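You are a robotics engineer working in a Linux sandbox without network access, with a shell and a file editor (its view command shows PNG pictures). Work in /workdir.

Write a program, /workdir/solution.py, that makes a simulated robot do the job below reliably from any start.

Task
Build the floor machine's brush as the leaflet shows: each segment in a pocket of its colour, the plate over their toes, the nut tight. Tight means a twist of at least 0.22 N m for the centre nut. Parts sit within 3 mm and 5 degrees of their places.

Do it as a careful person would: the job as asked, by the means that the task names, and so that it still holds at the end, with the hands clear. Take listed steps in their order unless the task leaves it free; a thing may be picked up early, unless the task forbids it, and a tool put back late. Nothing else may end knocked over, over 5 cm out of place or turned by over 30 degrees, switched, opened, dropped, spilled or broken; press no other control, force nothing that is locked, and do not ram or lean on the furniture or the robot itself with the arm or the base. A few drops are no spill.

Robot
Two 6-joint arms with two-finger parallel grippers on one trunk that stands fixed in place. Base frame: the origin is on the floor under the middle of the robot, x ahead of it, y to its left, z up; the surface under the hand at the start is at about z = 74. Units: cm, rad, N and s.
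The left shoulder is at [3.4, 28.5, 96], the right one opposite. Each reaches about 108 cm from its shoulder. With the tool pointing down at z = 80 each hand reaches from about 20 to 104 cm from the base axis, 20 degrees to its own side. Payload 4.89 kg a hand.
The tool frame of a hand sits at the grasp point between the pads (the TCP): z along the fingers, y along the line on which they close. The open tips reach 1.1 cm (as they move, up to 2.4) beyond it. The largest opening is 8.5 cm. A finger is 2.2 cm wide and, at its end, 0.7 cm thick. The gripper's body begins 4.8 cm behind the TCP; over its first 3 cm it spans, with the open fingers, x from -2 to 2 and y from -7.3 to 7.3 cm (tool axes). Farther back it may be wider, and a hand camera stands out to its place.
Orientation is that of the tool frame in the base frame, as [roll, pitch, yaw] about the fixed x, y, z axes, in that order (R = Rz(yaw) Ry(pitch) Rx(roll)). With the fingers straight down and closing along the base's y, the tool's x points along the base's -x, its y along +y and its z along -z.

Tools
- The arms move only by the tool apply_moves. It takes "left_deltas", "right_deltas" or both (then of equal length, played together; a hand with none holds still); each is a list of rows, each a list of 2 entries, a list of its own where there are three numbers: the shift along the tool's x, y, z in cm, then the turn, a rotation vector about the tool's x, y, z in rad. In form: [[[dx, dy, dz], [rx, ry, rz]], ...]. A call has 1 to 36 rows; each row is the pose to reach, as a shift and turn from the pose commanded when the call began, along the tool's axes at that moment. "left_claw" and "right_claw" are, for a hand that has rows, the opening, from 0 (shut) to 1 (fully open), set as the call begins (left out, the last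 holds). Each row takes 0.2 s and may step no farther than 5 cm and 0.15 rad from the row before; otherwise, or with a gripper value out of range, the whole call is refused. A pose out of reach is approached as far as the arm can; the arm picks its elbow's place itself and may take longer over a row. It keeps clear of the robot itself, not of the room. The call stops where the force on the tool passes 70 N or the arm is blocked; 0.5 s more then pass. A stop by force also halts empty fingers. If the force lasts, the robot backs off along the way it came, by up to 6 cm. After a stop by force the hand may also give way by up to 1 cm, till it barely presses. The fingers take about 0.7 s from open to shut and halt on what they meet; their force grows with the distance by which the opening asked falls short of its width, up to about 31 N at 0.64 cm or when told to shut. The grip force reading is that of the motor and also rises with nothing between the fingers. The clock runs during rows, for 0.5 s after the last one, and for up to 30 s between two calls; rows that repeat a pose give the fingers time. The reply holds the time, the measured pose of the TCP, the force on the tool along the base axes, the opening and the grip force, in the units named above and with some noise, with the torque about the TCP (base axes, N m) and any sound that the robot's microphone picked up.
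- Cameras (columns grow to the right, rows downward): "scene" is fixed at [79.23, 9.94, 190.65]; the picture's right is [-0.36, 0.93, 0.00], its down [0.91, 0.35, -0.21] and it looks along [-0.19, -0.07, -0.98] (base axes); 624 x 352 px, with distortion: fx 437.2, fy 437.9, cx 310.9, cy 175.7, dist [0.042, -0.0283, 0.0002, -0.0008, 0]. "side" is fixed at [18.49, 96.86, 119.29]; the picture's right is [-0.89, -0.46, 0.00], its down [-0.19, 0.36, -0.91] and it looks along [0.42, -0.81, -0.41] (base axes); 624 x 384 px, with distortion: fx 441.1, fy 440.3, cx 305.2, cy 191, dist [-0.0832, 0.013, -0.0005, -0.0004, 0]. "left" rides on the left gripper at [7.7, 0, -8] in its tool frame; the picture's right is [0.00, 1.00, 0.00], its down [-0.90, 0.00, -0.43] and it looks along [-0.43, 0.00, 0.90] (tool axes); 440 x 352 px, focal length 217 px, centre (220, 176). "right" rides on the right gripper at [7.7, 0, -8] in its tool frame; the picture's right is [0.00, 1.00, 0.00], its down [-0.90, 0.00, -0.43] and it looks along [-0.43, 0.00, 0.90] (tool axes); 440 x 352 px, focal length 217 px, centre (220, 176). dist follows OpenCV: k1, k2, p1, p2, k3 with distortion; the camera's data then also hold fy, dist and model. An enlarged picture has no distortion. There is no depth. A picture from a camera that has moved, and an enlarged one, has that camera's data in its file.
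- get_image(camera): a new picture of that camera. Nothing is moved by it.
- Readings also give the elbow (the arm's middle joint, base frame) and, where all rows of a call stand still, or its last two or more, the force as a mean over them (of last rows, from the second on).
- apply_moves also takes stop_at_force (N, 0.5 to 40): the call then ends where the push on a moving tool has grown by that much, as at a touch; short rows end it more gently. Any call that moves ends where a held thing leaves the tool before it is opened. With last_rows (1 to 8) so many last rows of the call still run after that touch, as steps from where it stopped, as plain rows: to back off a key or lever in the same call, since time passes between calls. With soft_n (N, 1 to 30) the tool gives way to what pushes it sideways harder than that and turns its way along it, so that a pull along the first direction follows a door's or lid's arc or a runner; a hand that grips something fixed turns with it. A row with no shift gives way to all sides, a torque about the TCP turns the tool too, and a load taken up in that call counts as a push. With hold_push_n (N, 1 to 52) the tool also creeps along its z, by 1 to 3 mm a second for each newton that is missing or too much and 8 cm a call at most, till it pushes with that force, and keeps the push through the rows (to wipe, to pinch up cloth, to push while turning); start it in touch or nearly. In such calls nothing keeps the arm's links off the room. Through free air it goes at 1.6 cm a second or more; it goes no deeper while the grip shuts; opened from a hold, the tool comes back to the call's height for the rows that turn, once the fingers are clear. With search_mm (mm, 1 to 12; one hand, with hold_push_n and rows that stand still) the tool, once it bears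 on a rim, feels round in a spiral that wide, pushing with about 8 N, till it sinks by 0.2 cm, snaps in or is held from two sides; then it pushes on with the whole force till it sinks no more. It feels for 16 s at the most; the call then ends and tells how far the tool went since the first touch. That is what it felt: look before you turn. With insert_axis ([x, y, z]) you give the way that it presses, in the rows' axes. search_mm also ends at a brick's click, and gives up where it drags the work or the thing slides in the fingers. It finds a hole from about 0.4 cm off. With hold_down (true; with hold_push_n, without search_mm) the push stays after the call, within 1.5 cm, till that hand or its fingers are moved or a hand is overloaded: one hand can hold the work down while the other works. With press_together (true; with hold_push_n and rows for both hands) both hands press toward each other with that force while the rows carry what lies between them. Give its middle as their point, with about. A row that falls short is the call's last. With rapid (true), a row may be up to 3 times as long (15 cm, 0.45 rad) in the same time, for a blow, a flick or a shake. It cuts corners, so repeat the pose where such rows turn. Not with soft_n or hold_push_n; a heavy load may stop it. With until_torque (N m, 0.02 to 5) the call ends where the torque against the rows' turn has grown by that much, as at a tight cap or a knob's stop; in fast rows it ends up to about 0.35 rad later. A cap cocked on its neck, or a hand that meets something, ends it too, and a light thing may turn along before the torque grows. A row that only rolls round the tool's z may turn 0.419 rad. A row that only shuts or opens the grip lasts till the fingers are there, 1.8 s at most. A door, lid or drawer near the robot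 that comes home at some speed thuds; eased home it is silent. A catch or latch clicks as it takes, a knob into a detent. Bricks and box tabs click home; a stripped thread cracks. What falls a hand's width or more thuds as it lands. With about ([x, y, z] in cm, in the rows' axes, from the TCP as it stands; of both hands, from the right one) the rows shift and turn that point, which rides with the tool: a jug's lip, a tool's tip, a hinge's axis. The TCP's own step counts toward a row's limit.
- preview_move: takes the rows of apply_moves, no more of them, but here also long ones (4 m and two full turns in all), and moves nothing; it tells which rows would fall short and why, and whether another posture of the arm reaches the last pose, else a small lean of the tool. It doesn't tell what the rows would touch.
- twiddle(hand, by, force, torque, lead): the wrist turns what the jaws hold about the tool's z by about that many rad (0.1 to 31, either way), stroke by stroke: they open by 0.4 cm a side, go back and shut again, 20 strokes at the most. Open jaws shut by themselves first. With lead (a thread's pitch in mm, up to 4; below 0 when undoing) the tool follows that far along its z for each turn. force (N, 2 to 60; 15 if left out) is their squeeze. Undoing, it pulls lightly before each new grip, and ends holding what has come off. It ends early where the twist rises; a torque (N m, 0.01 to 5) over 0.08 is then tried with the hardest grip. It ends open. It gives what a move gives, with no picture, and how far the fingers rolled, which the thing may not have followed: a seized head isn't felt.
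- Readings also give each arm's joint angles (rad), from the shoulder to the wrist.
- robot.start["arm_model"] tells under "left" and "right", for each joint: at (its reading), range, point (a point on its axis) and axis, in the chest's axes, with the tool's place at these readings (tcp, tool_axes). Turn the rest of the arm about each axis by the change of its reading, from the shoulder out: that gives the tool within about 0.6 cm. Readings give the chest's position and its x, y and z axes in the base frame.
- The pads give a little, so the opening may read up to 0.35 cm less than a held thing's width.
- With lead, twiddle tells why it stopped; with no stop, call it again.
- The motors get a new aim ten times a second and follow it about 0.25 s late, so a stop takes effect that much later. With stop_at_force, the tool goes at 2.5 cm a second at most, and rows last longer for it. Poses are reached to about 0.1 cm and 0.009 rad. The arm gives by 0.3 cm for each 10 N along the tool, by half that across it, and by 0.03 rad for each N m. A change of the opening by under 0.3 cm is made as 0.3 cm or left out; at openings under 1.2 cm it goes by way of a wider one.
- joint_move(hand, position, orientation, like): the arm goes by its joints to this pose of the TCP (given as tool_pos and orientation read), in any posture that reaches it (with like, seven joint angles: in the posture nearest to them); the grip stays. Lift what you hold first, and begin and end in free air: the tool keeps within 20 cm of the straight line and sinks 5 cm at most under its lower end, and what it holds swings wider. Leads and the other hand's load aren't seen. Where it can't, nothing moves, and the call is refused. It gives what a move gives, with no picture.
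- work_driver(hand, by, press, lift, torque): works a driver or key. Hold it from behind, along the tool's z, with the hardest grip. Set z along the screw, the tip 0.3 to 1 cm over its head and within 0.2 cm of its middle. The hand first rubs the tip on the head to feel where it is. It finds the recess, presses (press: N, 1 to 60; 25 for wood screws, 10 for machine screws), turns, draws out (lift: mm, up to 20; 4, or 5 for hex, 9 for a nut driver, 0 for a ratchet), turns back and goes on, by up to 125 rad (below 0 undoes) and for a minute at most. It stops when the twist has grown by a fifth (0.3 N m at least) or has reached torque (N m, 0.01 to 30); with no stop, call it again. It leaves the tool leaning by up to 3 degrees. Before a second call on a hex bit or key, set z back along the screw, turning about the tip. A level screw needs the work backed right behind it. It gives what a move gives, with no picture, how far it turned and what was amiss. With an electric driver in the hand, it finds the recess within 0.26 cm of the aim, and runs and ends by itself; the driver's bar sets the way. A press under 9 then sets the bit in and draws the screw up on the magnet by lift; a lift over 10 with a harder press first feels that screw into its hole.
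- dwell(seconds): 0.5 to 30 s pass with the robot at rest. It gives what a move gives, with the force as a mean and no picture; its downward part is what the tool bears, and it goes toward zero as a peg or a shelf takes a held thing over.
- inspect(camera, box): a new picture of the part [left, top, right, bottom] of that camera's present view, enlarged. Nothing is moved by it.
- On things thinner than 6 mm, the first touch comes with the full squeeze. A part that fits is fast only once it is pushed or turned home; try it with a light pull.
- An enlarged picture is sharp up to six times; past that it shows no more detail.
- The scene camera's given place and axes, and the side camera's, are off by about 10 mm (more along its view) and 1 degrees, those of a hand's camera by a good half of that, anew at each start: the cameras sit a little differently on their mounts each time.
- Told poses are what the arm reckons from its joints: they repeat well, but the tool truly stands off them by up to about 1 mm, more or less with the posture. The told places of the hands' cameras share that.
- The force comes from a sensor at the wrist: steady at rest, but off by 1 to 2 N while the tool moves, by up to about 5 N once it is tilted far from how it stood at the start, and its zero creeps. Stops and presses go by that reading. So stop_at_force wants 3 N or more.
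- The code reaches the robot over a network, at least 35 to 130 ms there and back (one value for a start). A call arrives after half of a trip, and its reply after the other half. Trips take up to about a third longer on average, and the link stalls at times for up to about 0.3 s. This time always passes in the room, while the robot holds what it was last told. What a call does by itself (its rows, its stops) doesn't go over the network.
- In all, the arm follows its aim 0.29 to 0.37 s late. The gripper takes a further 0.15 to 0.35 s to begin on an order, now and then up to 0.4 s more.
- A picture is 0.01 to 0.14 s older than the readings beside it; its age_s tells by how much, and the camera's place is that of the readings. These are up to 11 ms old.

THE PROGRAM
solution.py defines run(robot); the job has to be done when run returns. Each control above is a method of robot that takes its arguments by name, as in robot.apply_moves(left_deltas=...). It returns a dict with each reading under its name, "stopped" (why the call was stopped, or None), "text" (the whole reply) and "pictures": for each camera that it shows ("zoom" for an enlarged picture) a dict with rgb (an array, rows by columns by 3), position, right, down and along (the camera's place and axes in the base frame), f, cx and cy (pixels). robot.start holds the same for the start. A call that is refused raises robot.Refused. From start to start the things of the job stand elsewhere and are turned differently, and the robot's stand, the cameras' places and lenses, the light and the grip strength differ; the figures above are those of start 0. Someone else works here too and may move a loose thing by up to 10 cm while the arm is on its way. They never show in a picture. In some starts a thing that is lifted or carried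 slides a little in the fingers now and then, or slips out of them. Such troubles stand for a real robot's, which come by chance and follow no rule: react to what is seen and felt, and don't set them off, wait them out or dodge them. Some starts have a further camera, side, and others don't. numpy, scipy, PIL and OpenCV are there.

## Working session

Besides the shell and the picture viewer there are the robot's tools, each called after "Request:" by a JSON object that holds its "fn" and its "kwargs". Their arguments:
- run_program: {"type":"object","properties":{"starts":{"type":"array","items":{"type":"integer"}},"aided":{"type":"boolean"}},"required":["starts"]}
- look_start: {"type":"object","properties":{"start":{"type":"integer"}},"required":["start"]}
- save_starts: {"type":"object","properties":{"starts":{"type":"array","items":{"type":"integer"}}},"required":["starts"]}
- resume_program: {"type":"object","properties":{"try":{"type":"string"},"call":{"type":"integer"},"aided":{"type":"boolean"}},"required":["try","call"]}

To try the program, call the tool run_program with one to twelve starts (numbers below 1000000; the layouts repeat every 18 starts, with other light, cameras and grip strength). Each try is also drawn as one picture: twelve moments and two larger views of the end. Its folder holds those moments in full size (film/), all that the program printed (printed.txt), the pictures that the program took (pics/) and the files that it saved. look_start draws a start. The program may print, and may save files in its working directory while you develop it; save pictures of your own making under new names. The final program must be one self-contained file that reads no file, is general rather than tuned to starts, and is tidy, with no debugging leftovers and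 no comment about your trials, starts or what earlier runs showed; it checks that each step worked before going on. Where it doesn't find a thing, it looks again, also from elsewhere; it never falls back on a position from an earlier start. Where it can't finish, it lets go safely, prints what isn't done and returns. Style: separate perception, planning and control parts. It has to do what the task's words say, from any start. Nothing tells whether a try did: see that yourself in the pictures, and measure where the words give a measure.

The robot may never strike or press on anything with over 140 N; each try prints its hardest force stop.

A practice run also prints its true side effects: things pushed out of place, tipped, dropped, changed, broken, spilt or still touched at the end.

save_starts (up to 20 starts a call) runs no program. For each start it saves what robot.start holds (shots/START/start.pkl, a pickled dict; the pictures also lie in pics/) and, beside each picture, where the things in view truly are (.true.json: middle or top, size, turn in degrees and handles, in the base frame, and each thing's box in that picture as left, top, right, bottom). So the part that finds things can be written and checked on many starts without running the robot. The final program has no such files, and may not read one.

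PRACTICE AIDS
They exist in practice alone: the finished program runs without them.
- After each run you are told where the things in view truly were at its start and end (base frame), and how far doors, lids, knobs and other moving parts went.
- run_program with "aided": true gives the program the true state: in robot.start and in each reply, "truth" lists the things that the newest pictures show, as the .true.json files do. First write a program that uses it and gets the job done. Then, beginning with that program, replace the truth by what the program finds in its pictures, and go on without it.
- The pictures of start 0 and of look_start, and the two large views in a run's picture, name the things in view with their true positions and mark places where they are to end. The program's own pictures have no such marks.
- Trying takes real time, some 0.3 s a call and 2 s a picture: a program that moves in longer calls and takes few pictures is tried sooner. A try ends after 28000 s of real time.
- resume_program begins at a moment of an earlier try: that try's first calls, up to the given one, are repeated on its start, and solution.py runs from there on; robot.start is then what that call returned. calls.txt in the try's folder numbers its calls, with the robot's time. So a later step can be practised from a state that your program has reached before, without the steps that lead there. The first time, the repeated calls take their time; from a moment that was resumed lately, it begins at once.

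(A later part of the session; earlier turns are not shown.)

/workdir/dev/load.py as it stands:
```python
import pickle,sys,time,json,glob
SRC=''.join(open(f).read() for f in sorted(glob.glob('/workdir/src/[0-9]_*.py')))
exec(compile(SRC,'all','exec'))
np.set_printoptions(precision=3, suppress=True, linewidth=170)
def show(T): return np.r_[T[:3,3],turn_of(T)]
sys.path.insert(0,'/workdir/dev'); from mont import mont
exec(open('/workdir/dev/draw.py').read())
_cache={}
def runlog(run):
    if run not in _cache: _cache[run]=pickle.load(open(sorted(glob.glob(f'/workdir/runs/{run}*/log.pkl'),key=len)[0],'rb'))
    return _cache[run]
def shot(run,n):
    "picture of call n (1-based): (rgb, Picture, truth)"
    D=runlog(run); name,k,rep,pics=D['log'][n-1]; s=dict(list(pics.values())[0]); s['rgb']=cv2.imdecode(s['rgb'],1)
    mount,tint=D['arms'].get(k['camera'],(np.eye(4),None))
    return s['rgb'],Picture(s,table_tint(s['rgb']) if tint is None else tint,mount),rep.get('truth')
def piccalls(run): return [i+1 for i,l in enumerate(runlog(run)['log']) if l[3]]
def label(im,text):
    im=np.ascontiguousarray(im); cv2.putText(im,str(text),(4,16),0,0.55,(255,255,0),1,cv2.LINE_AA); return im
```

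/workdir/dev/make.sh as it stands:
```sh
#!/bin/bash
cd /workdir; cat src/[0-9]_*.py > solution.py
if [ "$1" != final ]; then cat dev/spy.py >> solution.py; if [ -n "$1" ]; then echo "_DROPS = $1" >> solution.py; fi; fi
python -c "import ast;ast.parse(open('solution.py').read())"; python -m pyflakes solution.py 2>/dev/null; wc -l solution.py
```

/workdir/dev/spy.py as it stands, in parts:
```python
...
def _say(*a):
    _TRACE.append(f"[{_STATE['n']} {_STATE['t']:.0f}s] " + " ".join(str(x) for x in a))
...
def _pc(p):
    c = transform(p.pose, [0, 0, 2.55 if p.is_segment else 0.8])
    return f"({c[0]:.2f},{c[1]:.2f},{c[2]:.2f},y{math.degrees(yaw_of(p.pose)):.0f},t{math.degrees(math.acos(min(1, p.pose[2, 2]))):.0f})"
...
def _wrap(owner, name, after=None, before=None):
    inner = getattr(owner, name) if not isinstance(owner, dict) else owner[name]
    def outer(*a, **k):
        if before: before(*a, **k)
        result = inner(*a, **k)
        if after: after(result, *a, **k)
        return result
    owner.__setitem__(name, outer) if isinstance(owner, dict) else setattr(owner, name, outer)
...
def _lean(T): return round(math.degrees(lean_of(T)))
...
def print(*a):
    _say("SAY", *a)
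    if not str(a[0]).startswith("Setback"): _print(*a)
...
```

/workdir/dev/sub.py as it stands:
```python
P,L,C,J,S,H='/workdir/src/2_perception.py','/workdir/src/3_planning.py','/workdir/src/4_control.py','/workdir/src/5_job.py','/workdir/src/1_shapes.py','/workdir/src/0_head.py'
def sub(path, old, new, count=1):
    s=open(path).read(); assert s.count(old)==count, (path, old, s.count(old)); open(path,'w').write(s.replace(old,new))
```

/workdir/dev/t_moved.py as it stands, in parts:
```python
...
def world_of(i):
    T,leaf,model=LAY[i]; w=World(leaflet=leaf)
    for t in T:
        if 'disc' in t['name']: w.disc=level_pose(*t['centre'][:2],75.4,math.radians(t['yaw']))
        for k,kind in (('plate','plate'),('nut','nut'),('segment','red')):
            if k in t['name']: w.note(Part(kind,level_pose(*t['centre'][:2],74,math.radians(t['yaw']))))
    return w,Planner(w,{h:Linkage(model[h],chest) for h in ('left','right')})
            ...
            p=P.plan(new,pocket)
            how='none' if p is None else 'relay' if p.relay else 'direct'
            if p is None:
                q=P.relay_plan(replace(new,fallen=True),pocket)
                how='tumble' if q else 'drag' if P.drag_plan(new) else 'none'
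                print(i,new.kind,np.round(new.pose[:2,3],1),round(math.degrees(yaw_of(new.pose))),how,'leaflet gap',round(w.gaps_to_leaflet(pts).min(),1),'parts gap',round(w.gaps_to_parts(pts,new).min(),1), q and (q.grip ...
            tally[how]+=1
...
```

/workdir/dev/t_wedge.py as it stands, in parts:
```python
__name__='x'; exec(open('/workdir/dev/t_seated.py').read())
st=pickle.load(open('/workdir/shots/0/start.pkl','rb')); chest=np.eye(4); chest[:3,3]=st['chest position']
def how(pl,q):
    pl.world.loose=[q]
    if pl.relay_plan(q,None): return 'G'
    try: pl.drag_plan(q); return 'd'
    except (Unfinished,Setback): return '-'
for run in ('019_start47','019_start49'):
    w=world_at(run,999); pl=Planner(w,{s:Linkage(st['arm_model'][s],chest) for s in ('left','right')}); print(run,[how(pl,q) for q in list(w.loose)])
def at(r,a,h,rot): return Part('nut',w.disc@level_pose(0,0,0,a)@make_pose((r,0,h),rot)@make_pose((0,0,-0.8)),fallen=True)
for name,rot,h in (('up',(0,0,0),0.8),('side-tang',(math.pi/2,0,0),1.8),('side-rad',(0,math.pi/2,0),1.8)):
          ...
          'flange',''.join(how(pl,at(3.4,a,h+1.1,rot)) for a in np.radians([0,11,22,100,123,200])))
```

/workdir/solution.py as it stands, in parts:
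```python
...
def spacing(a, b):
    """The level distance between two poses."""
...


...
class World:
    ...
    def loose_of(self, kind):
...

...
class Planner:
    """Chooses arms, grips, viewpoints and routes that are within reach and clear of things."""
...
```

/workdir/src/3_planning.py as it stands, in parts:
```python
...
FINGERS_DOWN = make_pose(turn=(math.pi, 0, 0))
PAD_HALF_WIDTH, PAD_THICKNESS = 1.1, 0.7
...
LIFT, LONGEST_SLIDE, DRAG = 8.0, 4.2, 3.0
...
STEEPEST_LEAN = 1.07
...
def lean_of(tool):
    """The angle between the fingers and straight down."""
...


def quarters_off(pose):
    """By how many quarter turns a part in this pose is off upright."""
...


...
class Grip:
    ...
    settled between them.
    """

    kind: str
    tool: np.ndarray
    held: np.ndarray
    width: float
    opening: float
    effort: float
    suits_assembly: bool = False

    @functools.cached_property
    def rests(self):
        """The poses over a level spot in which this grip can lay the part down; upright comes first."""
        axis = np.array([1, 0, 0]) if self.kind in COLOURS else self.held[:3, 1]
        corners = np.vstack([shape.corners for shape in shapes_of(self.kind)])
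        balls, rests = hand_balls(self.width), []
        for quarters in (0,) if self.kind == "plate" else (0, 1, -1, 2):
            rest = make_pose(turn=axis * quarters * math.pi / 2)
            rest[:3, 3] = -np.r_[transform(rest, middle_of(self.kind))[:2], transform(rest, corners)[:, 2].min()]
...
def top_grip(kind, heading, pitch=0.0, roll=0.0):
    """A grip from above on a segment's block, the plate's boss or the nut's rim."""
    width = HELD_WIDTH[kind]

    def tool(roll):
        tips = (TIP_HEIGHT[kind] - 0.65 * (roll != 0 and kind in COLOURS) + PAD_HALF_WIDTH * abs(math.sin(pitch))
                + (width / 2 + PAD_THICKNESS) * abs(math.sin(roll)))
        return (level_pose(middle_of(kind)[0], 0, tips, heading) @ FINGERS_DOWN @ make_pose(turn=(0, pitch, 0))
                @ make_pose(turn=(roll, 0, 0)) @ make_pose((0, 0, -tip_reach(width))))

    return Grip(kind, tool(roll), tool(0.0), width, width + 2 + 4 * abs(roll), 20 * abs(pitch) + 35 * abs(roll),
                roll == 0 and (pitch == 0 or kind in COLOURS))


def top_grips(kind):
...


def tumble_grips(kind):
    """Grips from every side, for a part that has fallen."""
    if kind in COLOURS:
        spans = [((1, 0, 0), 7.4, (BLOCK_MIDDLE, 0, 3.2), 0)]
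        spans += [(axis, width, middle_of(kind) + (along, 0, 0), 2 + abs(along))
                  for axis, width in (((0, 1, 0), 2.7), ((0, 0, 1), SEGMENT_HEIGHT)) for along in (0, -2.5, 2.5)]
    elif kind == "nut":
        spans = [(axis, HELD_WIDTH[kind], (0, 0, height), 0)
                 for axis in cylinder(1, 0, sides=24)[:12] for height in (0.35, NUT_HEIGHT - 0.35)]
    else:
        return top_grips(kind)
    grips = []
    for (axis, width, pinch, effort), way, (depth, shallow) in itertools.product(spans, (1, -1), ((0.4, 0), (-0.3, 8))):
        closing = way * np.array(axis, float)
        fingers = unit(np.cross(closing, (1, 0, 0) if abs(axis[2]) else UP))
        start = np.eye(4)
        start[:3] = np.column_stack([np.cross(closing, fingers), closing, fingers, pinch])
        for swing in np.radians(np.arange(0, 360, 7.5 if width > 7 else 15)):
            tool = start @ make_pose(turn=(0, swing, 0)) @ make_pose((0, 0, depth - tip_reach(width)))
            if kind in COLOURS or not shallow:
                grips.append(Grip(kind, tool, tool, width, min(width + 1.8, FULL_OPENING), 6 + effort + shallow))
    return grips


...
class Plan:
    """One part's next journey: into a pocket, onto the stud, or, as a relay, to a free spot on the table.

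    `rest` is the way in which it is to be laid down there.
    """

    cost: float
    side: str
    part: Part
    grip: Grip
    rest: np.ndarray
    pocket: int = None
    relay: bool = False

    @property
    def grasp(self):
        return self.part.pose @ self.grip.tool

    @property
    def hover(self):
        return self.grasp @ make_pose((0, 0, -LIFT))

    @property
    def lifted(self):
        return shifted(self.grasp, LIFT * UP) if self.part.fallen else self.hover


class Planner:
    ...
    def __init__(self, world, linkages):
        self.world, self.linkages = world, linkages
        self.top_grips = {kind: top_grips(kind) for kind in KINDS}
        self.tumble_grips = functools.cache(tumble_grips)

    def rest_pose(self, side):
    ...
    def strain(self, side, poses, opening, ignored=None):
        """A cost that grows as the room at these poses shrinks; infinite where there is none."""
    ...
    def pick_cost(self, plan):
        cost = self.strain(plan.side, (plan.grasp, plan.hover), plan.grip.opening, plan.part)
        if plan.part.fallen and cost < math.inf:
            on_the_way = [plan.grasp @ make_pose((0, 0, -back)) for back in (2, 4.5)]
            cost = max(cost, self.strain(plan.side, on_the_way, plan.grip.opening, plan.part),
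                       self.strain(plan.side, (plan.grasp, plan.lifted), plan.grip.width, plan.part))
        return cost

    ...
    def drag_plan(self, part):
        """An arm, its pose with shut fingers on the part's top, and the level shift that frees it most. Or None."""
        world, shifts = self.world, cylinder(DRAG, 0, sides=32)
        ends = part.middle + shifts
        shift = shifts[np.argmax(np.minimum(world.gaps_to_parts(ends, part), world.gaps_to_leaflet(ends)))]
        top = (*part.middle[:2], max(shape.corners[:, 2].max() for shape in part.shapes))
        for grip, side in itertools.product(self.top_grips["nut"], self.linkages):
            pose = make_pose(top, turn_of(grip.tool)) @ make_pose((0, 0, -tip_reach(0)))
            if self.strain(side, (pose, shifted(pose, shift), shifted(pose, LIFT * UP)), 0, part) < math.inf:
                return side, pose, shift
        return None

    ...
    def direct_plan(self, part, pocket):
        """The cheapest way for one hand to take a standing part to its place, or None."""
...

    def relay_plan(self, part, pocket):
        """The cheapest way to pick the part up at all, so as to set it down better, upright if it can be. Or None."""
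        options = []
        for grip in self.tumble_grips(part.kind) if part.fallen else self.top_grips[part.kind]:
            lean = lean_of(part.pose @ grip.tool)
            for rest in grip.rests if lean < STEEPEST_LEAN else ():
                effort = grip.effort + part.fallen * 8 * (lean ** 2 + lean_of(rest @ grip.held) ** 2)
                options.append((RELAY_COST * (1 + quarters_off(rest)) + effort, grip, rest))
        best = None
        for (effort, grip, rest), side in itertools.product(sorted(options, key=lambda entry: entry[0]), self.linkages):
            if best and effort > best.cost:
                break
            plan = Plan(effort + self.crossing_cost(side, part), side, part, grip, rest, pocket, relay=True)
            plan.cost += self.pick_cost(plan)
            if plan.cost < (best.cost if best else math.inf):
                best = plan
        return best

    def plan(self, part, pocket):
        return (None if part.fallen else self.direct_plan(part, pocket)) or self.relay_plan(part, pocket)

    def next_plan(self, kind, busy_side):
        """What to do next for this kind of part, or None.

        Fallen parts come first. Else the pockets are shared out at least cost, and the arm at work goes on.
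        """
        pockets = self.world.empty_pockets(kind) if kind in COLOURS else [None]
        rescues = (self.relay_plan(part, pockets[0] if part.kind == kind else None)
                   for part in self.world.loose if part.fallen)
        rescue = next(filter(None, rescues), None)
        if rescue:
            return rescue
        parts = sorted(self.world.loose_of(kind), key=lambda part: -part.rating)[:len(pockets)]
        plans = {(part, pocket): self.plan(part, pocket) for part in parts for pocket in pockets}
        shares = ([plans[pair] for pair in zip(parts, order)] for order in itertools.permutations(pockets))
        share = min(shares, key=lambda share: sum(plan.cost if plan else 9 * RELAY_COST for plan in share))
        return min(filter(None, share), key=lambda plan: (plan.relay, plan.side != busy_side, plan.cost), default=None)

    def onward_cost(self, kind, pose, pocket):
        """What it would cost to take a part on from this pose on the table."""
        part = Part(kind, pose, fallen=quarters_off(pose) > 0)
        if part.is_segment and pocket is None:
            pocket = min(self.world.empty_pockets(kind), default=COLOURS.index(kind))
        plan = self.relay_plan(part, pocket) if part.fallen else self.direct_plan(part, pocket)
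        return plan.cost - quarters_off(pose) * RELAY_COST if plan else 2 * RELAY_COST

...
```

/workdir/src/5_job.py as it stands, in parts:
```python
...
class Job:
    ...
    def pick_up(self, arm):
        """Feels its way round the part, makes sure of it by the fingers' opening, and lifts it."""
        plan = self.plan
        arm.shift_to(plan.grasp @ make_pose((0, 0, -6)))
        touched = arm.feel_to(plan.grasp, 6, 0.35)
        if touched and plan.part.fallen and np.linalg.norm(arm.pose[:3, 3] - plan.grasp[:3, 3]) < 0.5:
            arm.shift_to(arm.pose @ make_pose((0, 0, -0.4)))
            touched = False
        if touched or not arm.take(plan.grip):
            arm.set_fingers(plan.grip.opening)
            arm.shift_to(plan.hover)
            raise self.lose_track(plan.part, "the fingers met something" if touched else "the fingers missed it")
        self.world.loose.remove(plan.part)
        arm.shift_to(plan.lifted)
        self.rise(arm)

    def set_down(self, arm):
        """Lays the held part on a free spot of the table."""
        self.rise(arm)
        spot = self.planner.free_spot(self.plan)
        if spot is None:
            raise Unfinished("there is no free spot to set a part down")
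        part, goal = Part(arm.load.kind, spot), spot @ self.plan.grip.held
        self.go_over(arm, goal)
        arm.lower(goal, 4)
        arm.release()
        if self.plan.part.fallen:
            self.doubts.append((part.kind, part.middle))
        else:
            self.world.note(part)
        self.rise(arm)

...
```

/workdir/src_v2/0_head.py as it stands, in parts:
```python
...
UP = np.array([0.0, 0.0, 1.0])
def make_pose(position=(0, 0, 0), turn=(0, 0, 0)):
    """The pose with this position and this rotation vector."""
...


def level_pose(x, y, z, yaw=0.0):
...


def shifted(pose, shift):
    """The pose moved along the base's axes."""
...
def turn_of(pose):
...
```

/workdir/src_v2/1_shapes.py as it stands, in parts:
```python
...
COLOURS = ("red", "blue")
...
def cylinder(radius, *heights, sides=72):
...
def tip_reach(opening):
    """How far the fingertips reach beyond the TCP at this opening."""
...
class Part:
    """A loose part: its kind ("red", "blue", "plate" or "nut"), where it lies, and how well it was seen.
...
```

View /workdir/view/m.png

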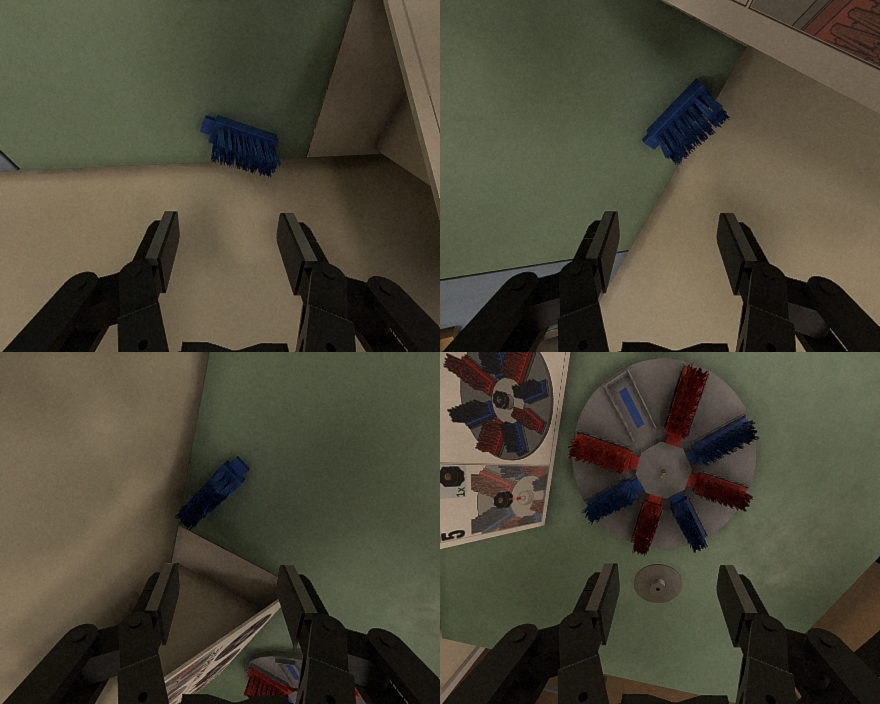

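```bash
cd /workdir && python - <<'E'
s=open('dev/t_moved.py').read()
s=s.replace("q=P.relay_plan(replace(new,fallen=True),pocket)","new.fallen=True; q=P.relay_plan(new,pocket)")
open('dev/t_moved.py','w').write(s)
E
time python dev/t_moved.py 0 24
```

```text
0 red [74.5 35.4] -19 tumble leaflet gap 13.0 parts gap 1.7 (7.4, 0.0, 0)
0 red [74.6 20.1] -126 tumble leaflet gap 1.7 parts gap 13.5 (7.4, 0.0, 0)
0 red [77.7 38.4] -88 tumble leaflet gap 14.3 parts gap 0.7 (7.4, 0.13, 0)
0 red [56.9 -8.3] -173 tumble leaflet gap 13.6 parts gap 7.3 (7.4, 0.0, 0)
0 red [55.7 -9. ] -165 tumble leaflet gap 14.6 parts gap 8.0 (7.4, 0.0, 0)
0 red [ 71.1 -33.9] 100 tumble leaflet gap 7.7 parts gap 2.4 (7.4, 0.0, 0)
0 red [ 71.4 -36.5] 121 tumble leaflet gap 10.5 parts gap 3.1 (7.4, 0.0, 0)
1 red [ 70.3 -47.2] 168 tumble leaflet gap 15.3 parts gap 1.3 (7.4, 0.0, 0)
2 red [106.9  25. ] -132 tumble leaflet gap 1.9 parts gap inf (7.4, 0.65, 0)
2 red [106.   26.4] -115 tumble leaflet gap 3.8 parts gap inf (7.4, 0.52, 0)
2 red [105.4  24.2] -115 tumble leaflet gap 2.8 parts gap inf (7.4, 0.52, 0)
2 red [106.   22.3] -134 tumble leaflet gap 1.3 parts gap inf (7.4, 0.52, 0)
2 red [107.1  22.2] -117 none leaflet gap 0.9 parts gap inf None
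2 red [107.8 -33.2] 50 tumble leaflet gap 0.7 parts gap inf (2.7, 0.79, 0)
2 red [107.5 -32.3] 50 tumble leaflet gap 0.9 parts gap inf (2.7, 0.79, 0)
2 red [104.9 -37.3] 85 tumble leaflet gap 5.7 parts gap inf (7.4, 0.39, 0)
2 red [107.3 -35.3] 67 none leaflet gap 2.2 parts gap inf None
2 red [108.6 -31.8] 82 none leaflet gap 0.4 parts gap inf None
2 red [110.5 -35.6] 98 tumble leaflet gap 0.1 parts gap inf (7.4, 0.65, 0)
2 red [107.7 -31.5] 78 none leaflet gap 0.0 parts gap inf None
2 red [106.  -37.5] 74 tumble leaflet gap 3.8 parts gap inf (7.4, 0.52, 0)
2 red [82.9 36.8] 51 tumble leaflet gap 19.2 parts gap 0.8 (7.4, 0.0, 0)
3 red [ 91.6 -37.2] 13 tumble leaflet gap 1.9 parts gap 15.0 (7.4, 0.26, 0)
3 red [55.7 22.1] -134 tumble leaflet gap 25.4 parts gap 1.6 (7.4, 0.0, 0)
4 nut [106.1 -21.6] 175 tumble leaflet gap 2.8 parts gap inf (3.7, 0.52, 0)
4 nut [107.2 -23.2] -157 tumble leaflet gap 4.4 parts gap inf (3.7, 0.52, 0)
5 red [72.6 53.9] -4 tumble leaflet gap 33.6 parts gap 1.0 (7.4, 0.0, 0)
5 red [73.7 53.7] -17 tumble leaflet gap 32.4 parts gap 1.1 (7.4, 0.0, 0)
5 red [82.4 57.3] -73 tumble leaflet gap 31.4 parts gap 1.1 (7.4, 0.0, 0)
5 red [ 64.9 -32.7] 175 tumble leaflet gap 26.8 parts gap 1.3 (7.4, 0.0, 0)
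6 red [ 53.3 -39.7] -113 tumble leaflet gap 19.5 parts gap 1.1 (7.4, 0.0, 0)
6 red [ 51.4 -34.6] 64 tumble leaflet gap 19.8 parts gap 0.3 (7.4, 0.0, 0)
7 red [ 73.1 -43.2] -42 tumble leaflet gap 16.5 parts gap 1.1 (7.4, 0.0, 0)
7 red [ 70.2 -33.8] 3 tumble leaflet gap 16.2 parts gap 0.4 (7.4, 0.0, 0)
7 red [ 70.4 -43.4] -10 tumble leaflet gap 17.2 parts gap 0.5 (7.4, 0.0, 0)
7 red [76.   7.1] -180 tumble leaflet gap 8.8 parts gap 3.7 (7.4, 0.0, 0)
7 red [67.8  4.6] -150 tumble leaflet gap 16.2 parts gap 3.2 (7.4, 0.0, 0)
7 red [81.6 16.5] -134 tumble leaflet gap 11.5 parts gap 1.7 (7.4, 0.0, 0)
7 red [78.5 25.6] -16 tumble leaflet gap 18.1 parts gap 0.5 (7.4, 0.0, 0)
8 red [56.6 53.7] -39 tumble leaflet gap 23.0 parts gap 1.1 (7.4, 0.0, 0)
8 red [57.4 53.7] -24 tumble leaflet gap 22.5 parts gap 1.1 (7.4, 0.0, 0)
8 red [55.2 56.1] -61 tumble leaflet gap 25.6 parts gap 0.9 (7.4, 0.0, 0)
8 red [ 66.4 -33.4] 64 tumble leaflet gap 21.3 parts gap 1.6 (7.4, 0.0, 0)
8 red [ 65.7 -33.8] 73 tumble leaflet gap 21.9 parts gap 1.7 (7.4, 0.0, 0)
8 red [ 66.2 -33.2] 68 tumble leaflet gap 21.3 parts gap 1.6 (7.4, 0.0, 0)
9 red [76.2 37.4] 4 tumble leaflet gap 17.4 parts gap 0.7 (7.4, 0.13, 0)
9 red [ 89.8 -26.8] 4 drag leaflet gap 0.1 parts gap 12.0 None
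9 red [ 87.8 -29.1] 11 tumble leaflet gap 2.0 parts gap 12.5 (7.4, 0.26, 0)
10 red [72.3 46.6] 101 tumble leaflet gap 20.8 parts gap 0.7 (7.4, 0.0, 0)
10 red [78.9 45.8] 113 tumble leaflet gap 15.9 parts gap 1.2 (7.4, 0.0, 0)
10 red [103.7 -20.2] -84 drag leaflet gap 1.9 parts gap 11.9 None
10 red [107. -21.] -122 tumble leaflet gap 2.0 parts gap inf (2.7, 0.79, 0)
11 red [66.2 27.9] 73 tumble leaflet gap 18.4 parts gap 0.5 (7.4, 0.0, 0)
11 red [65.5 27. ] 83 tumble leaflet gap 17.8 parts gap 1.4 (7.4, 0.0, 0)
11 red [ 70.  -55.1] 39 tumble leaflet gap 20.1 parts gap 1.0 (7.4, 0.0, 0)
11 red [ 70.1 -56.7] 27 tumble leaflet gap 22.0 parts gap 2.6 (7.4, 0.0, 0)
11 red [ 64.8 -47.1] -27 tumble leaflet gap 18.4 parts gap 1.3 (7.4, 0.0, 0)
11 red [ 75.3 -48.8] -26 tumble leaflet gap 15.3 parts gap 0.6 (7.4, 0.0, 0)
11 red [66.4 18.3] -120 tumble leaflet gap 14.0 parts gap 1.3 (7.4, 0.0, 0)
11 red [67.5 22.2] -81 tumble leaflet gap 12.4 parts gap 0.5 (7.4, 0.0, 0)
12 red [ 51.5 -33.2] -105 tumble leaflet gap 27.4 parts gap 1.6 (7.4, 0.0, 0)
12 red [ 83.8 -19.9] 174 tumble leaflet gap 1.4 parts gap 2.0 (7.4, 0.13, 0)
12 red [ 63.8 -35.3] -135 tumble leaflet gap 19.6 parts gap 1.0 (7.4, 0.0, 0)
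12 red [ 61.2 -37.6] -103 tumble leaflet gap 23.0 parts gap 2.2 (7.4, 0.0, 0)
12 red [ 61.9 -38.4] -137 tumble leaflet gap 23.0 parts gap 0.6 (7.4, 0.0, 0)
13 red [65.  15.4] 164 tumble leaflet gap 17.0 parts gap 11.4 (7.4, 0.0, 0)
14 red [64.5 26.7] 23 tumble leaflet gap 17.8 parts gap 2.3 (7.4, 0.0, 0)
15 red [62.7 40.1] 2 tumble leaflet gap 19.0 parts gap 2.1 (7.4, 0.0, 0)
15 red [ 49.6 -32.9] -10 tumble leaflet gap 24.1 parts gap 0.8 (7.4, 0.0, 0)
15 red [ 83.3 -24.8] 18 tumble leaflet gap 1.2 parts gap 11.7 (7.4, 0.26, 0)
16 red [75.1 38.5] 166 tumble leaflet gap 21.8 parts gap 1.3 (7.4, 0.0, 0)
16 red [70.1 38.1] -163 tumble leaflet gap 24.9 parts gap 1.4 (7.4, 0.0, 0)
16 red [76.  39.4] 154 tumble leaflet gap 21.7 parts gap 1.0 (7.4, 0.0, 0)
16 red [77.4 25.6] 170 tumble leaflet gap 9.7 parts gap 2.3 (7.4, 0.0, 0)
16 red [ 81.5 -44.2] 31 tumble leaflet gap 13.3 parts gap 0.6 (7.4, 0.0, 0)
17 red [74.8 40.8] -80 tumble leaflet gap 24.3 parts gap 0.9 (7.4, 0.0, 0)
17 red [ 77.6 -45.9] -113 tumble leaflet gap 14.4 parts gap 0.8 (7.4, 0.0, 0)
17 red [ 68.6 -44.5] 65 tumble leaflet gap 17.9 parts gap 0.6 (7.4, 0.0, 0)
17 red [ 78.4 -40. ] 48 tumble leaflet gap 8.8 parts gap 2.0 (7.4, 0.0, 0)
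Counter({'direct': 3293, 'relay': 118, 'tumble': 73, 'none': 4, 'drag': 2})
real	0m33.893s
user	0m34.010s
sys	0m0.030s
```

```bash
cd /workdir && python - <<'E'
exec(open('dev/sub.py').read())
sub(L,'''    effort: float
    suits_assembly: bool = False
''','''    effort: float
    from_above: bool = False
    suits_assembly: bool = False
''')
sub(L,'''                roll == 0 and (pitch == 0 or kind in COLOURS))
''','''                from_above=True, suits_assembly=roll == 0 and (pitch == 0 or kind in COLOURS))
''')
sub(L,'''def tumble_grips(kind):
    """Grips from every side, for a part that has fallen."""
''','''def all_round_grips(kind):
    """Grips from every side, for a part that has fallen or is hard to get at."""
''')
sub(L,'''        self.tumble_grips = functools.cache(tumble_grips)
''','''        self.all_round_grips = functools.cache(all_round_grips)
''')
sub(L,'''    @property
    def lifted(self):
        return shifted(self.grasp, LIFT * UP) if self.part.fallen else self.hover
''','''    @property
    def awkward(self):
        return self.part.fallen or not self.grip.from_above

    @property
    def lifted(self):
        return shifted(self.grasp, LIFT * UP) if self.awkward else self.hover
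''')
sub(L,'''        if plan.part.fallen and cost < math.inf:
''','''        if plan.awkward and cost < math.inf:
''')
sub(L,'''    def relay_plan(self, part, pocket):
        """The cheapest way to pick the part up at all, so as to set it down better, upright if it can be. Or None."""
        options = []
        for grip in self.tumble_grips(part.kind) if part.fallen else self.top_grips[part.kind]:
            lean = lean_of(part.pose @ grip.tool)
            for rest in grip.rests if lean < STEEPEST_LEAN else ():
                effort = grip.effort + part.fallen * 8 * (lean ** 2 + lean_of(rest @ grip.held) ** 2)
''','''    def relay_plan(self, part, pocket, grips):
        """The cheapest way to take the part in one of these grips and set it down, upright if it can be. Or None."""
        options = []
        for grip in grips:
            lean = lean_of(part.pose @ grip.tool)
            for rest in grip.rests if lean < STEEPEST_LEAN else ():
                effort = grip.effort + part.fallen * 8 * (lean ** 2 + lean_of(rest @ grip.held) ** 2)
''')
sub(L,'''                effort = grip.effort + part.fallen * 8 * (lean ** 2 + lean_of(rest @ grip.held) ** 2)
''','''                effort = grip.effort + 8 * (lean ** 2 + lean_of(rest @ grip.held) ** 2)
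''')
sub(L,'''        return (None if part.fallen else self.direct_plan(part, pocket)) or self.relay_plan(part, pocket)
''','''        """The plainest way to get on with this part, or None."""
        plan = None
        if not part.fallen:
            plan = self.direct_plan(part, pocket) or self.relay_plan(part, pocket, self.top_grips[part.kind])
        return plan or self.relay_plan(part, pocket, self.all_round_grips(part.kind))
''')
sub(L,'''        rescues = (self.relay_plan(part, pockets[0] if part.kind == kind else None)
                   for part in self.world.loose if part.fallen)
''','''        fallen = [part for part in self.world.loose if part.fallen]
        rescues = (self.plan(part, pockets[0] if part.kind == kind else None) for part in fallen)
''')
sub(L,'''        plan = self.relay_plan(part, pocket) if part.fallen else self.direct_plan(part, pocket)
''','''        plan = self.plan(part, pocket) if part.fallen else self.direct_plan(part, pocket)
''')
sub(L,'''        for grip, side in itertools.product(self.top_grips["nut"], self.linkages):
            pose = make_pose(top, turn_of(grip.tool)) @ make_pose((0, 0, -tip_reach(0)))
            if self.strain(side, (pose, shifted(pose, shift), shifted(pose, LIFT * UP)), 0, part) < math.inf:
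                return side, pose, shift
''','''        leans = [lean for angle in (0.12, 0.24, 0.36, 0.55, 0.75) for lean in cylinder(angle, 0, sides=12)]
        for lean, heading, side in itertools.product([np.zeros(3), *leans], np.arange(16) * math.pi / 8, self.linkages):
            pose = make_pose(top, lean) @ level_pose(0, 0, 0, heading) @ FINGERS_DOWN
            lowest_edge = np.clip(-4 * pose[2, :2], -1, 1) * (PAD_HALF_WIDTH, PAD_THICKNESS)
            pose = pose @ make_pose((*-lowest_edge, -tip_reach(0)))
            if self.strain(side, (pose, shifted(pose, shift), shifted(pose, LIFT * UP)), 0, part) < math.inf:
                return side, pose, shift
''')
sub(J,'''        if touched and plan.part.fallen and np.linalg.norm''','''        if touched and plan.awkward and np.linalg.norm''')
sub(J,'''        if self.plan.part.fallen:
            self.doubts.append''','''        if self.plan.awkward:
            self.doubts.append''')
s=open('dev/t_moved.py').read()
s=s.replace("how='none' if p is None else 'relay' if p.relay else 'direct'","how='none' if p is None else 'tumble' if p.awkward else 'relay' if p.relay else 'direct'")
s=s.replace("new.fallen=True; q=P.relay_plan(new,pocket)","q=None; d=P.drag_plan(new)").replace("'drag' if P.drag_plan(new)","'drag' if d").replace("q and (q.grip.width,round(lean_of(q.grasp),2),quarters_off(q.rest))","d and (d[0],round(lean_of(d[1]),2),d[2])")
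s+='''
  w,P=world_of(2); k=[j for j,p in enumerate(w.loose) if abs(p.pose[0,3]-101)<.1][0]
  w.loose[k]=new=Part('red',level_pose(108.7,-34,74,math.radians(66)))
  for _ in range(4):
    t0=time.time(); p=P.plan(new,0); d=P.drag_plan(new); print(new.pose[:2,3],p and (p.grip.width,lean_of(p.grasp)),d and (lean_of(d[1]),show(d[1]),d[2]),time.time()-t0)
    if p or not d: break
    w.loose[k]=new=Part('red',shifted(new.pose,d[2]))
'''
open('dev/t_moved.py','w').write(s)
E
grep -n "tumble_grips\|relay_plan" src/*.py dev/*.py | cut -c1-150; time python dev/t_moved.py 0 24
```

```text
src/3_planning.py:446:    def relay_plan(self, part, pocket, grips):
src/3_planning.py:468:            plan = self.direct_plan(part, pocket) or self.relay_plan(part, pocket, self.top_grips[part.kind])
src/3_planning.py:469:        return plan or self.relay_plan(part, pocket, self.all_round_grips(part.kind))
dev/t_rescue.py:17:            w.loose.append(q); p=P.relay_plan(q,0 if q.is_segment else None); w.loose.remove(q)
dev/t_wedge.py:5:    if pl.relay_plan(q,None): return 'G'
2 red [107.1  22.2] -117 drag leaflet gap 0.9 parts gap inf ('left', 0.55, array([-1.667,  2.494,  0.   ]))
2 red [107.3 -35.3] 67 drag leaflet gap 2.2 parts gap inf ('right', 0.55, array([-3.,  0.,  0.]))
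2 red [108.6 -31.8] 82 drag leaflet gap 0.4 parts gap inf ('right', 0.55, array([-2.494, -1.667,  0.   ]))
2 red [107.7 -31.5] 78 drag leaflet gap 0.0 parts gap inf ('right', 0.55, array([-1.667, -2.494,  0.   ]))
9 red [ 89.8 -26.8] 4 drag leaflet gap 0.1 parts gap 12.0 ('right', 0.55, array([-0., -3.,  0.]))
10 red [103.7 -20.2] -84 drag leaflet gap 1.9 parts gap 11.9 ('right', 0.55, array([-1.148, -2.772,  0.   ]))
Counter({'direct': 3293, 'relay': 118, 'tumble': 73, 'drag': 6})
[108.7 -34. ] None (0.5499999999999999, array([108.723, -33.355,  81.615,   0.507,   2.549,   0.143]), array([-3.,  0.,  0.])) 0.23639297485351562
[105.7 -34. ] (3.0, 0.4193855334852386) (0.5499999999999999, array([105.723, -33.548,  81.615,   2.869,   0.571,   0.81 ]), array([-2.121, -2.121,  0.   ])) 0.14216232299804688
real	0m36.649s
user	0m36.478s
sys	0m0.094s
```

```bash
cd /workdir && sed -i 's/P.relay_plan(q,0 if q.is_segment else None)/P.plan(q,0 if q.is_segment else None)/' dev/t_rescue.py && sed -i 's/pl.relay_plan(q,None)/pl.plan(q,None)/' dev/t_wedge.py && cat > dev/awkward.py <<'E'

# dev: pretend that some standing parts can only be dragged or taken by all-round grips
_BLOCK = []
def _pick_blocked(r, job):
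    if abs(job.world.disc[0, 3] - 77.1) < 0.5 and abs(job.world.disc[1, 3] - 0.4) < 0.5: return
    w = job.world; rng = np.random.default_rng(int(w.disc[0, 3] * 1000))
    for kind, how in (("red", "drag"), ("blue", "drag"), ("red", "round"), ("blue", "round"), ("nut", "round"), ("plate", "drag")):
        parts = [p for p in w.loose_of(kind) if all(spacing(p.pose, b[0]) > 1 for b in _BLOCK)]
        _BLOCK.append((parts[rng.integers(len(parts))].pose, how, rng.choice([0.0, 0.45])))
_wrap(Job, "get_bearings", _pick_blocked)
_plan, _strain, _drag_plan = Planner.plan, Planner.strain, Planner.drag_plan
def _blocked(part): return next((b for b in _BLOCK if spacing(b[0], part.pose) < 1.3 and not part.fallen), None)
def _plan2(self, part, pocket):
    b = _blocked(part)
    if b is None: return _plan(self, part, pocket)
    if b[1] == "drag": return None
    return self.relay_plan(part, pocket, [g for g in self.all_round_grips(part.kind) if lean_of(g.tool) >= b[2]])
def _strain2(self, side, poses, opening, ignored=None):
    if opening == 0 and lean_of(poses[0]) < 0.5: return math.inf
    return _strain(self, side, poses, opening, ignored)
Planner.plan, Planner.strain = _plan2, _strain2
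def _unblock(r, job, arm):
    b = _blocked(job.plan.part)
    if b is not None: _BLOCK[:] = [o for o in _BLOCK if o is not b]
_wrap(Job, "pick_up", _unblock)
_wrap(Planner, "drag_plan", lambda r, pl, part: _say("DRAG", part.kind, _pc(part), r and (r[0], _lean(r[1]), np.round(r[2], 1))))
E
dev/make.sh && cat dev/awkward.py >> solution.py
```

```text
2093 solution.py
```

Request:
{"fn": "run_program", "kwargs": {"starts": [5006,52,53,54,55,57], "aided": true}}

```text
start 5006: the program ran to its end; ended at 1034 s after 377 calls; force stops 0; side effects: none; picture: runs/021_start5006/film.png
truly, at the start (base frame, cm): brush disc middle [77.1, 0.4, 76.5], turned -88.0 degrees; brush segment middle [99.5, 26.2, 76.5], turned -111.0 degrees; brush segment middle [87.0, 34.9, 76.5], turned -137.0 degrees; brush segment middle [70.4, -42.2, 76.5], turned -99.0 degrees; brush segment middle [70.2, 45.4, 76.5], turned 83.0 degrees; brush segment middle [61.2, -22.0, 76.5], turned 171.0 degrees; brush segment middle [101.0, -36.0, 76.5], turned 78.0 degrees; brush segment middle [75.3, 33.9, 76.5], turned 25.0 degrees; brush segment middle [82.0, -37.3, 76.5], turned -12.0 degrees; clamp plate middle [70.2, 22.8, 74.8], turned 159.0 degrees; centre nut middle [67.4, -57.5, 74.8], turned -147.0 degrees
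truly, at the end (base frame, cm): brush disc middle [77.3, 0.4, 76.5], turned -88.0 degrees; brush segment middle [85.8, 0.7, 78.0], turned 2.0 degrees; brush segment middle [71.6, -5.8, 78.0], turned -133.0 degrees; brush segment middle [68.9, 0.0, 78.0], turned -178.0 degrees; brush segment middle [71.1, 6.2, 78.0], turned 137.0 degrees; brush segment middle [77.0, 8.9, 78.0], turned 92.0 degrees; brush segment middle [83.1, 6.7, 78.0], turned 48.0 degrees; brush segment middle [77.7, -8.0, 78.0], turned -88.0 degrees; brush segment middle [83.6, -5.4, 78.0], turned -43.0 degrees; clamp plate middle [77.3, 0.4, 77.0], turned 160.0 degrees; centre nut middle [77.3, 0.4, 78.6], turned 159.0 degrees
truly, parts that move: light switch rocker turns from -7 (shut) to 7 (open) degrees: 7 at the start, 7 to 7 on the way, 7 at the end
The brush is built.
calls 377 robot 1034s real 649s

start 52: the program ran to its end; ended at 1269 s after 463 calls; force stops 0; side effects: none; picture: runs/021_start52/film.png
truly, at the start (base frame, cm): brush disc middle [61.7, -12.2, 76.5], turned -67.0 degrees; brush segment middle [79.3, 41.9, 76.5], turned 179.0 degrees; brush segment middle [56.1, 46.8, 76.5], turned -170.0 degrees; brush segment middle [71.2, -35.6, 76.5], turned -177.0 degrees; brush segment middle [74.8, 34.2, 76.5], turned 163.0 degrees; brush segment middle [80.3, -49.0, 76.5], turned 28.0 degrees; brush segment middle [68.1, -59.1, 76.5], turned -138.0 degrees; brush segment middle [73.8, 20.8, 76.5], turned -165.0 degrees; brush segment middle [83.1, -38.3, 76.5], turned 34.0 degrees; clamp plate middle [90.2, 28.9, 74.8], turned -103.0 degrees; centre nut middle [57.3, -44.6, 74.8], turned 163.0 degrees
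truly, at the end (base frame, cm): brush disc middle [61.7, -12.3, 76.5], turned -67.0 degrees; brush segment middle [53.9, -15.6, 78.0], turned -157.0 degrees; brush segment middle [53.8, -9.1, 78.0], turned 158.0 degrees; brush segment middle [65.1, -20.1, 78.0], turned -67.0 degrees; brush segment middle [58.6, -20.2, 78.0], turned -112.0 degrees; brush segment middle [58.3, -4.4, 78.0], turned 113.0 degrees; brush segment middle [69.6, -15.4, 78.0], turned -22.0 degrees; brush segment middle [69.5, -8.9, 78.0], turned 23.0 degrees; brush segment middle [64.9, -4.4, 78.0], turned 68.0 degrees; clamp plate middle [61.6, -12.3, 77.0], turned -98.0 degrees; centre nut middle [61.7, -12.3, 78.6], turned 117.0 degrees
truly, parts that move: light switch rocker turns from -7 (shut) to 7 (open) degrees: 7 at the start, 7 to 7 on the way, 7 at the end
The brush is built.
calls 463 robot 1269s real 764s

start 53: the program ran to its end; ended at 1295 s after 459 calls; force stops 0; side effects: none; picture: runs/021_start53/film.png
truly, at the start (base frame, cm): brush disc middle [57.9, -2.6, 76.5], turned 94.0 degrees; brush segment middle [70.7, 40.8, 76.5], turned -176.0 degrees; brush segment middle [82.5, 42.1, 76.5], turned -99.0 degrees; brush segment middle [59.6, -25.9, 76.5], turned 74.0 degrees; brush segment middle [80.4, 9.9, 76.5], turned 126.0 degrees; brush segment middle [81.3, -44.1, 76.5], turned -125.0 degrees; brush segment middle [73.3, -44.6, 76.5], turned 77.0 degrees; brush segment middle [54.6, 27.9, 76.5], turned 139.0 degrees; brush segment middle [64.9, -41.1, 76.5], turned -40.0 degrees; clamp plate middle [82.5, 23.4, 74.8], turned -89.0 degrees; centre nut middle [79.5, -17.5, 74.8], turned -21.0 degrees
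truly, at the end (base frame, cm): brush disc middle [58.6, -1.9, 76.5], turned 93.0 degrees; brush segment middle [67.1, -1.4, 78.0], turned 3.0 degrees; brush segment middle [52.3, 3.8, 78.0], turned 138.0 degrees; brush segment middle [50.2, -2.3, 78.0], turned -177.0 degrees; brush segment middle [64.3, 4.4, 78.0], turned 48.0 degrees; brush segment middle [59.1, -10.3, 78.0], turned -87.0 degrees; brush segment middle [53.0, -8.2, 78.0], turned -132.0 degrees; brush segment middle [58.2, 6.6, 78.0], turned 93.0 degrees; brush segment middle [65.0, -7.6, 78.0], turned -43.0 degrees; clamp plate middle [58.7, -1.9, 77.0], turned -90.0 degrees; centre nut middle [58.6, -1.9, 78.6], turned -78.0 degrees
The brush is built.
calls 459 robot 1295s real 787s

start 54: the program ran to its end; ended at 1437 s after 502 calls; force stops 0; side effects: none; picture: runs/021_start54/film.png
truly, at the start (base frame, cm): brush disc middle [54.9, 7.7, 76.5], turned 3.0 degrees; brush segment middle [75.4, 47.9, 76.5], turned -81.0 degrees; brush segment middle [70.4, 38.9, 76.5], turned 3.0 degrees; brush segment middle [48.3, -31.0, 76.5], turned 60.0 degrees; brush segment middle [73.7, 29.5, 76.5], turned -105.0 degrees; brush segment middle [50.8, -11.4, 76.5], turned -169.0 degrees; brush segment middle [67.8, -43.0, 76.5], turned 119.0 degrees; brush segment middle [56.6, 30.9, 76.5], turned -31.0 degrees; brush segment middle [76.7, -30.8, 76.5], turned -113.0 degrees; clamp plate middle [58.8, 53.2, 74.8], turned 55.0 degrees; centre nut middle [66.2, -16.7, 74.8], turned -38.0 degrees; brush leaflet middle [86.1, -2.6, 87.3], turned -86.0 degrees
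truly, at the end (base frame, cm): brush disc middle [55.2, 8.0, 76.5], turned 3.0 degrees; brush segment middle [55.7, -0.5, 78.0], turned -87.0 degrees; brush segment middle [60.8, 14.3, 78.0], turned 48.0 degrees; brush segment middle [63.7, 8.5, 78.0], turned 3.0 degrees; brush segment middle [48.9, 13.7, 78.0], turned 138.0 degrees; brush segment middle [46.7, 7.6, 78.0], turned -177.0 degrees; brush segment middle [61.5, 2.3, 78.0], turned -42.0 degrees; brush segment middle [54.7, 16.4, 78.0], turned 93.0 degrees; brush segment middle [49.6, 1.7, 78.0], turned -132.0 degrees; clamp plate middle [55.2, 8.0, 77.0], turned 78.0 degrees; centre nut middle [55.2, 8.0, 78.6], turned -69.0 degrees
truly, parts that move: light switch rocker turns from -7 (shut) to 7 (open) degrees: 7 at the start, 7 to 7 on the way, 7 at the end
The brush is built.
calls 502 robot 1437s real 861s

start 55: the program ran to its end; ended at 1199 s after 429 calls; force stops 0; side effects: none; picture: runs/021_start55/film.png
truly, at the start (base frame, cm): brush disc middle [61.9, -3.7, 76.5], turned 1.0 degrees; brush segment middle [47.2, 18.9, 76.5], turned 76.0 degrees; brush segment middle [89.8, 35.8, 76.5], turned 170.0 degrees; brush segment middle [53.5, -30.5, 76.5], turned -142.0 degrees; brush segment middle [74.1, 21.1, 76.5], turned 180.0 degrees; brush segment middle [68.6, -22.8, 76.5], turned 1.0 degrees; brush segment middle [67.0, -53.3, 76.5], turned 176.0 degrees; brush segment middle [64.3, 28.5, 76.5], turned 96.0 degrees; brush segment middle [71.8, -42.2, 76.5], turned 13.0 degrees; clamp plate middle [88.1, 19.0, 74.8], turned 19.0 degrees; centre nut middle [67.0, -31.3, 74.8], turned 94.0 degrees; brush leaflet middle [91.9, -10.6, 87.3], turned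 -84.0 degrees
truly, at the end (base frame, cm): brush disc middle [62.1, -3.7, 76.5], turned 0.0 degrees; brush segment middle [62.2, -12.2, 78.0], turned -89.0 degrees; brush segment middle [68.1, 2.4, 78.0], turned 46.0 degrees; brush segment middle [53.7, -3.8, 78.0], turned -179.0 degrees; brush segment middle [56.2, -9.8, 78.0], turned -134.0 degrees; brush segment middle [70.6, -3.6, 78.0], turned 1.0 degrees; brush segment middle [68.2, -9.6, 78.0], turned -45.0 degrees; brush segment middle [62.1, 4.8, 78.0], turned 90.0 degrees; brush segment middle [56.1, 2.3, 78.0], turned 136.0 degrees; clamp plate middle [62.1, -3.7, 77.0], turned 19.0 degrees; centre nut middle [62.1, -3.7, 78.6], turned 36.0 degrees
truly, parts that move: light switch rocker turns from -7 (shut) to 7 (open) degrees: 7 at the start, 7 to 7 on the way, 7 at the end
The brush is built.
calls 429 robot 1199s real 721s

start 57: the program ran to its end; ended at 1230 s after 437 calls; force stops 0; side effects: none; picture: runs/021_start57/film.png
truly, at the start (base frame, cm): brush disc middle [65.5, -9.0, 76.5], turned -90.0 degrees; brush segment middle [57.5, 11.5, 76.5], turned -22.0 degrees; brush segment middle [51.4, 24.4, 76.5], turned 48.0 degrees; brush segment middle [84.6, -41.2, 76.5], turned 26.0 degrees; brush segment middle [62.8, 27.7, 76.5], turned -117.0 degrees; brush segment middle [63.8, -28.4, 76.5], turned 170.0 degrees; brush segment middle [70.8, -44.7, 76.5], turned 90.0 degrees; brush segment middle [79.3, 36.7, 76.5], turned -178.0 degrees; brush segment middle [76.0, -61.4, 76.5], turned 40.0 degrees; clamp plate middle [82.2, 25.6, 74.8], turned -150.0 degrees; centre nut middle [56.3, -42.4, 74.8], turned 50.0 degrees; brush leaflet middle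 [93.2, -11.0, 87.3], turned -90.0 degrees
truly, at the end (base frame, cm): brush disc middle [65.6, -8.8, 76.5], turned -90.0 degrees; brush segment middle [57.1, -8.7, 78.0], turned 180.0 degrees; brush segment middle [59.6, -2.7, 78.0], turned 135.0 degrees; brush segment middle [65.6, -0.3, 78.0], turned 89.0 degrees; brush segment middle [71.7, -2.8, 78.0], turned 45.0 degrees; brush segment middle [65.5, -17.2, 77.9], turned -90.0 degrees; brush segment middle [59.6, -14.7, 78.0], turned -135.0 degrees; brush segment middle [74.1, -8.8, 78.0], turned 0.0 degrees; brush segment middle [71.5, -14.8, 78.0], turned -46.0 degrees; clamp plate middle [65.5, -8.8, 77.0], turned -173.0 degrees; centre nut middle [65.6, -8.8, 78.6], turned 1.0 degrees
truly, parts that move: light switch rocker turns from -7 (shut) to 7 (open) degrees: 7 at the start, 7 to 7 on the way, 7 at the end
The brush is built.
calls 437 robot 1230s real 737s
```

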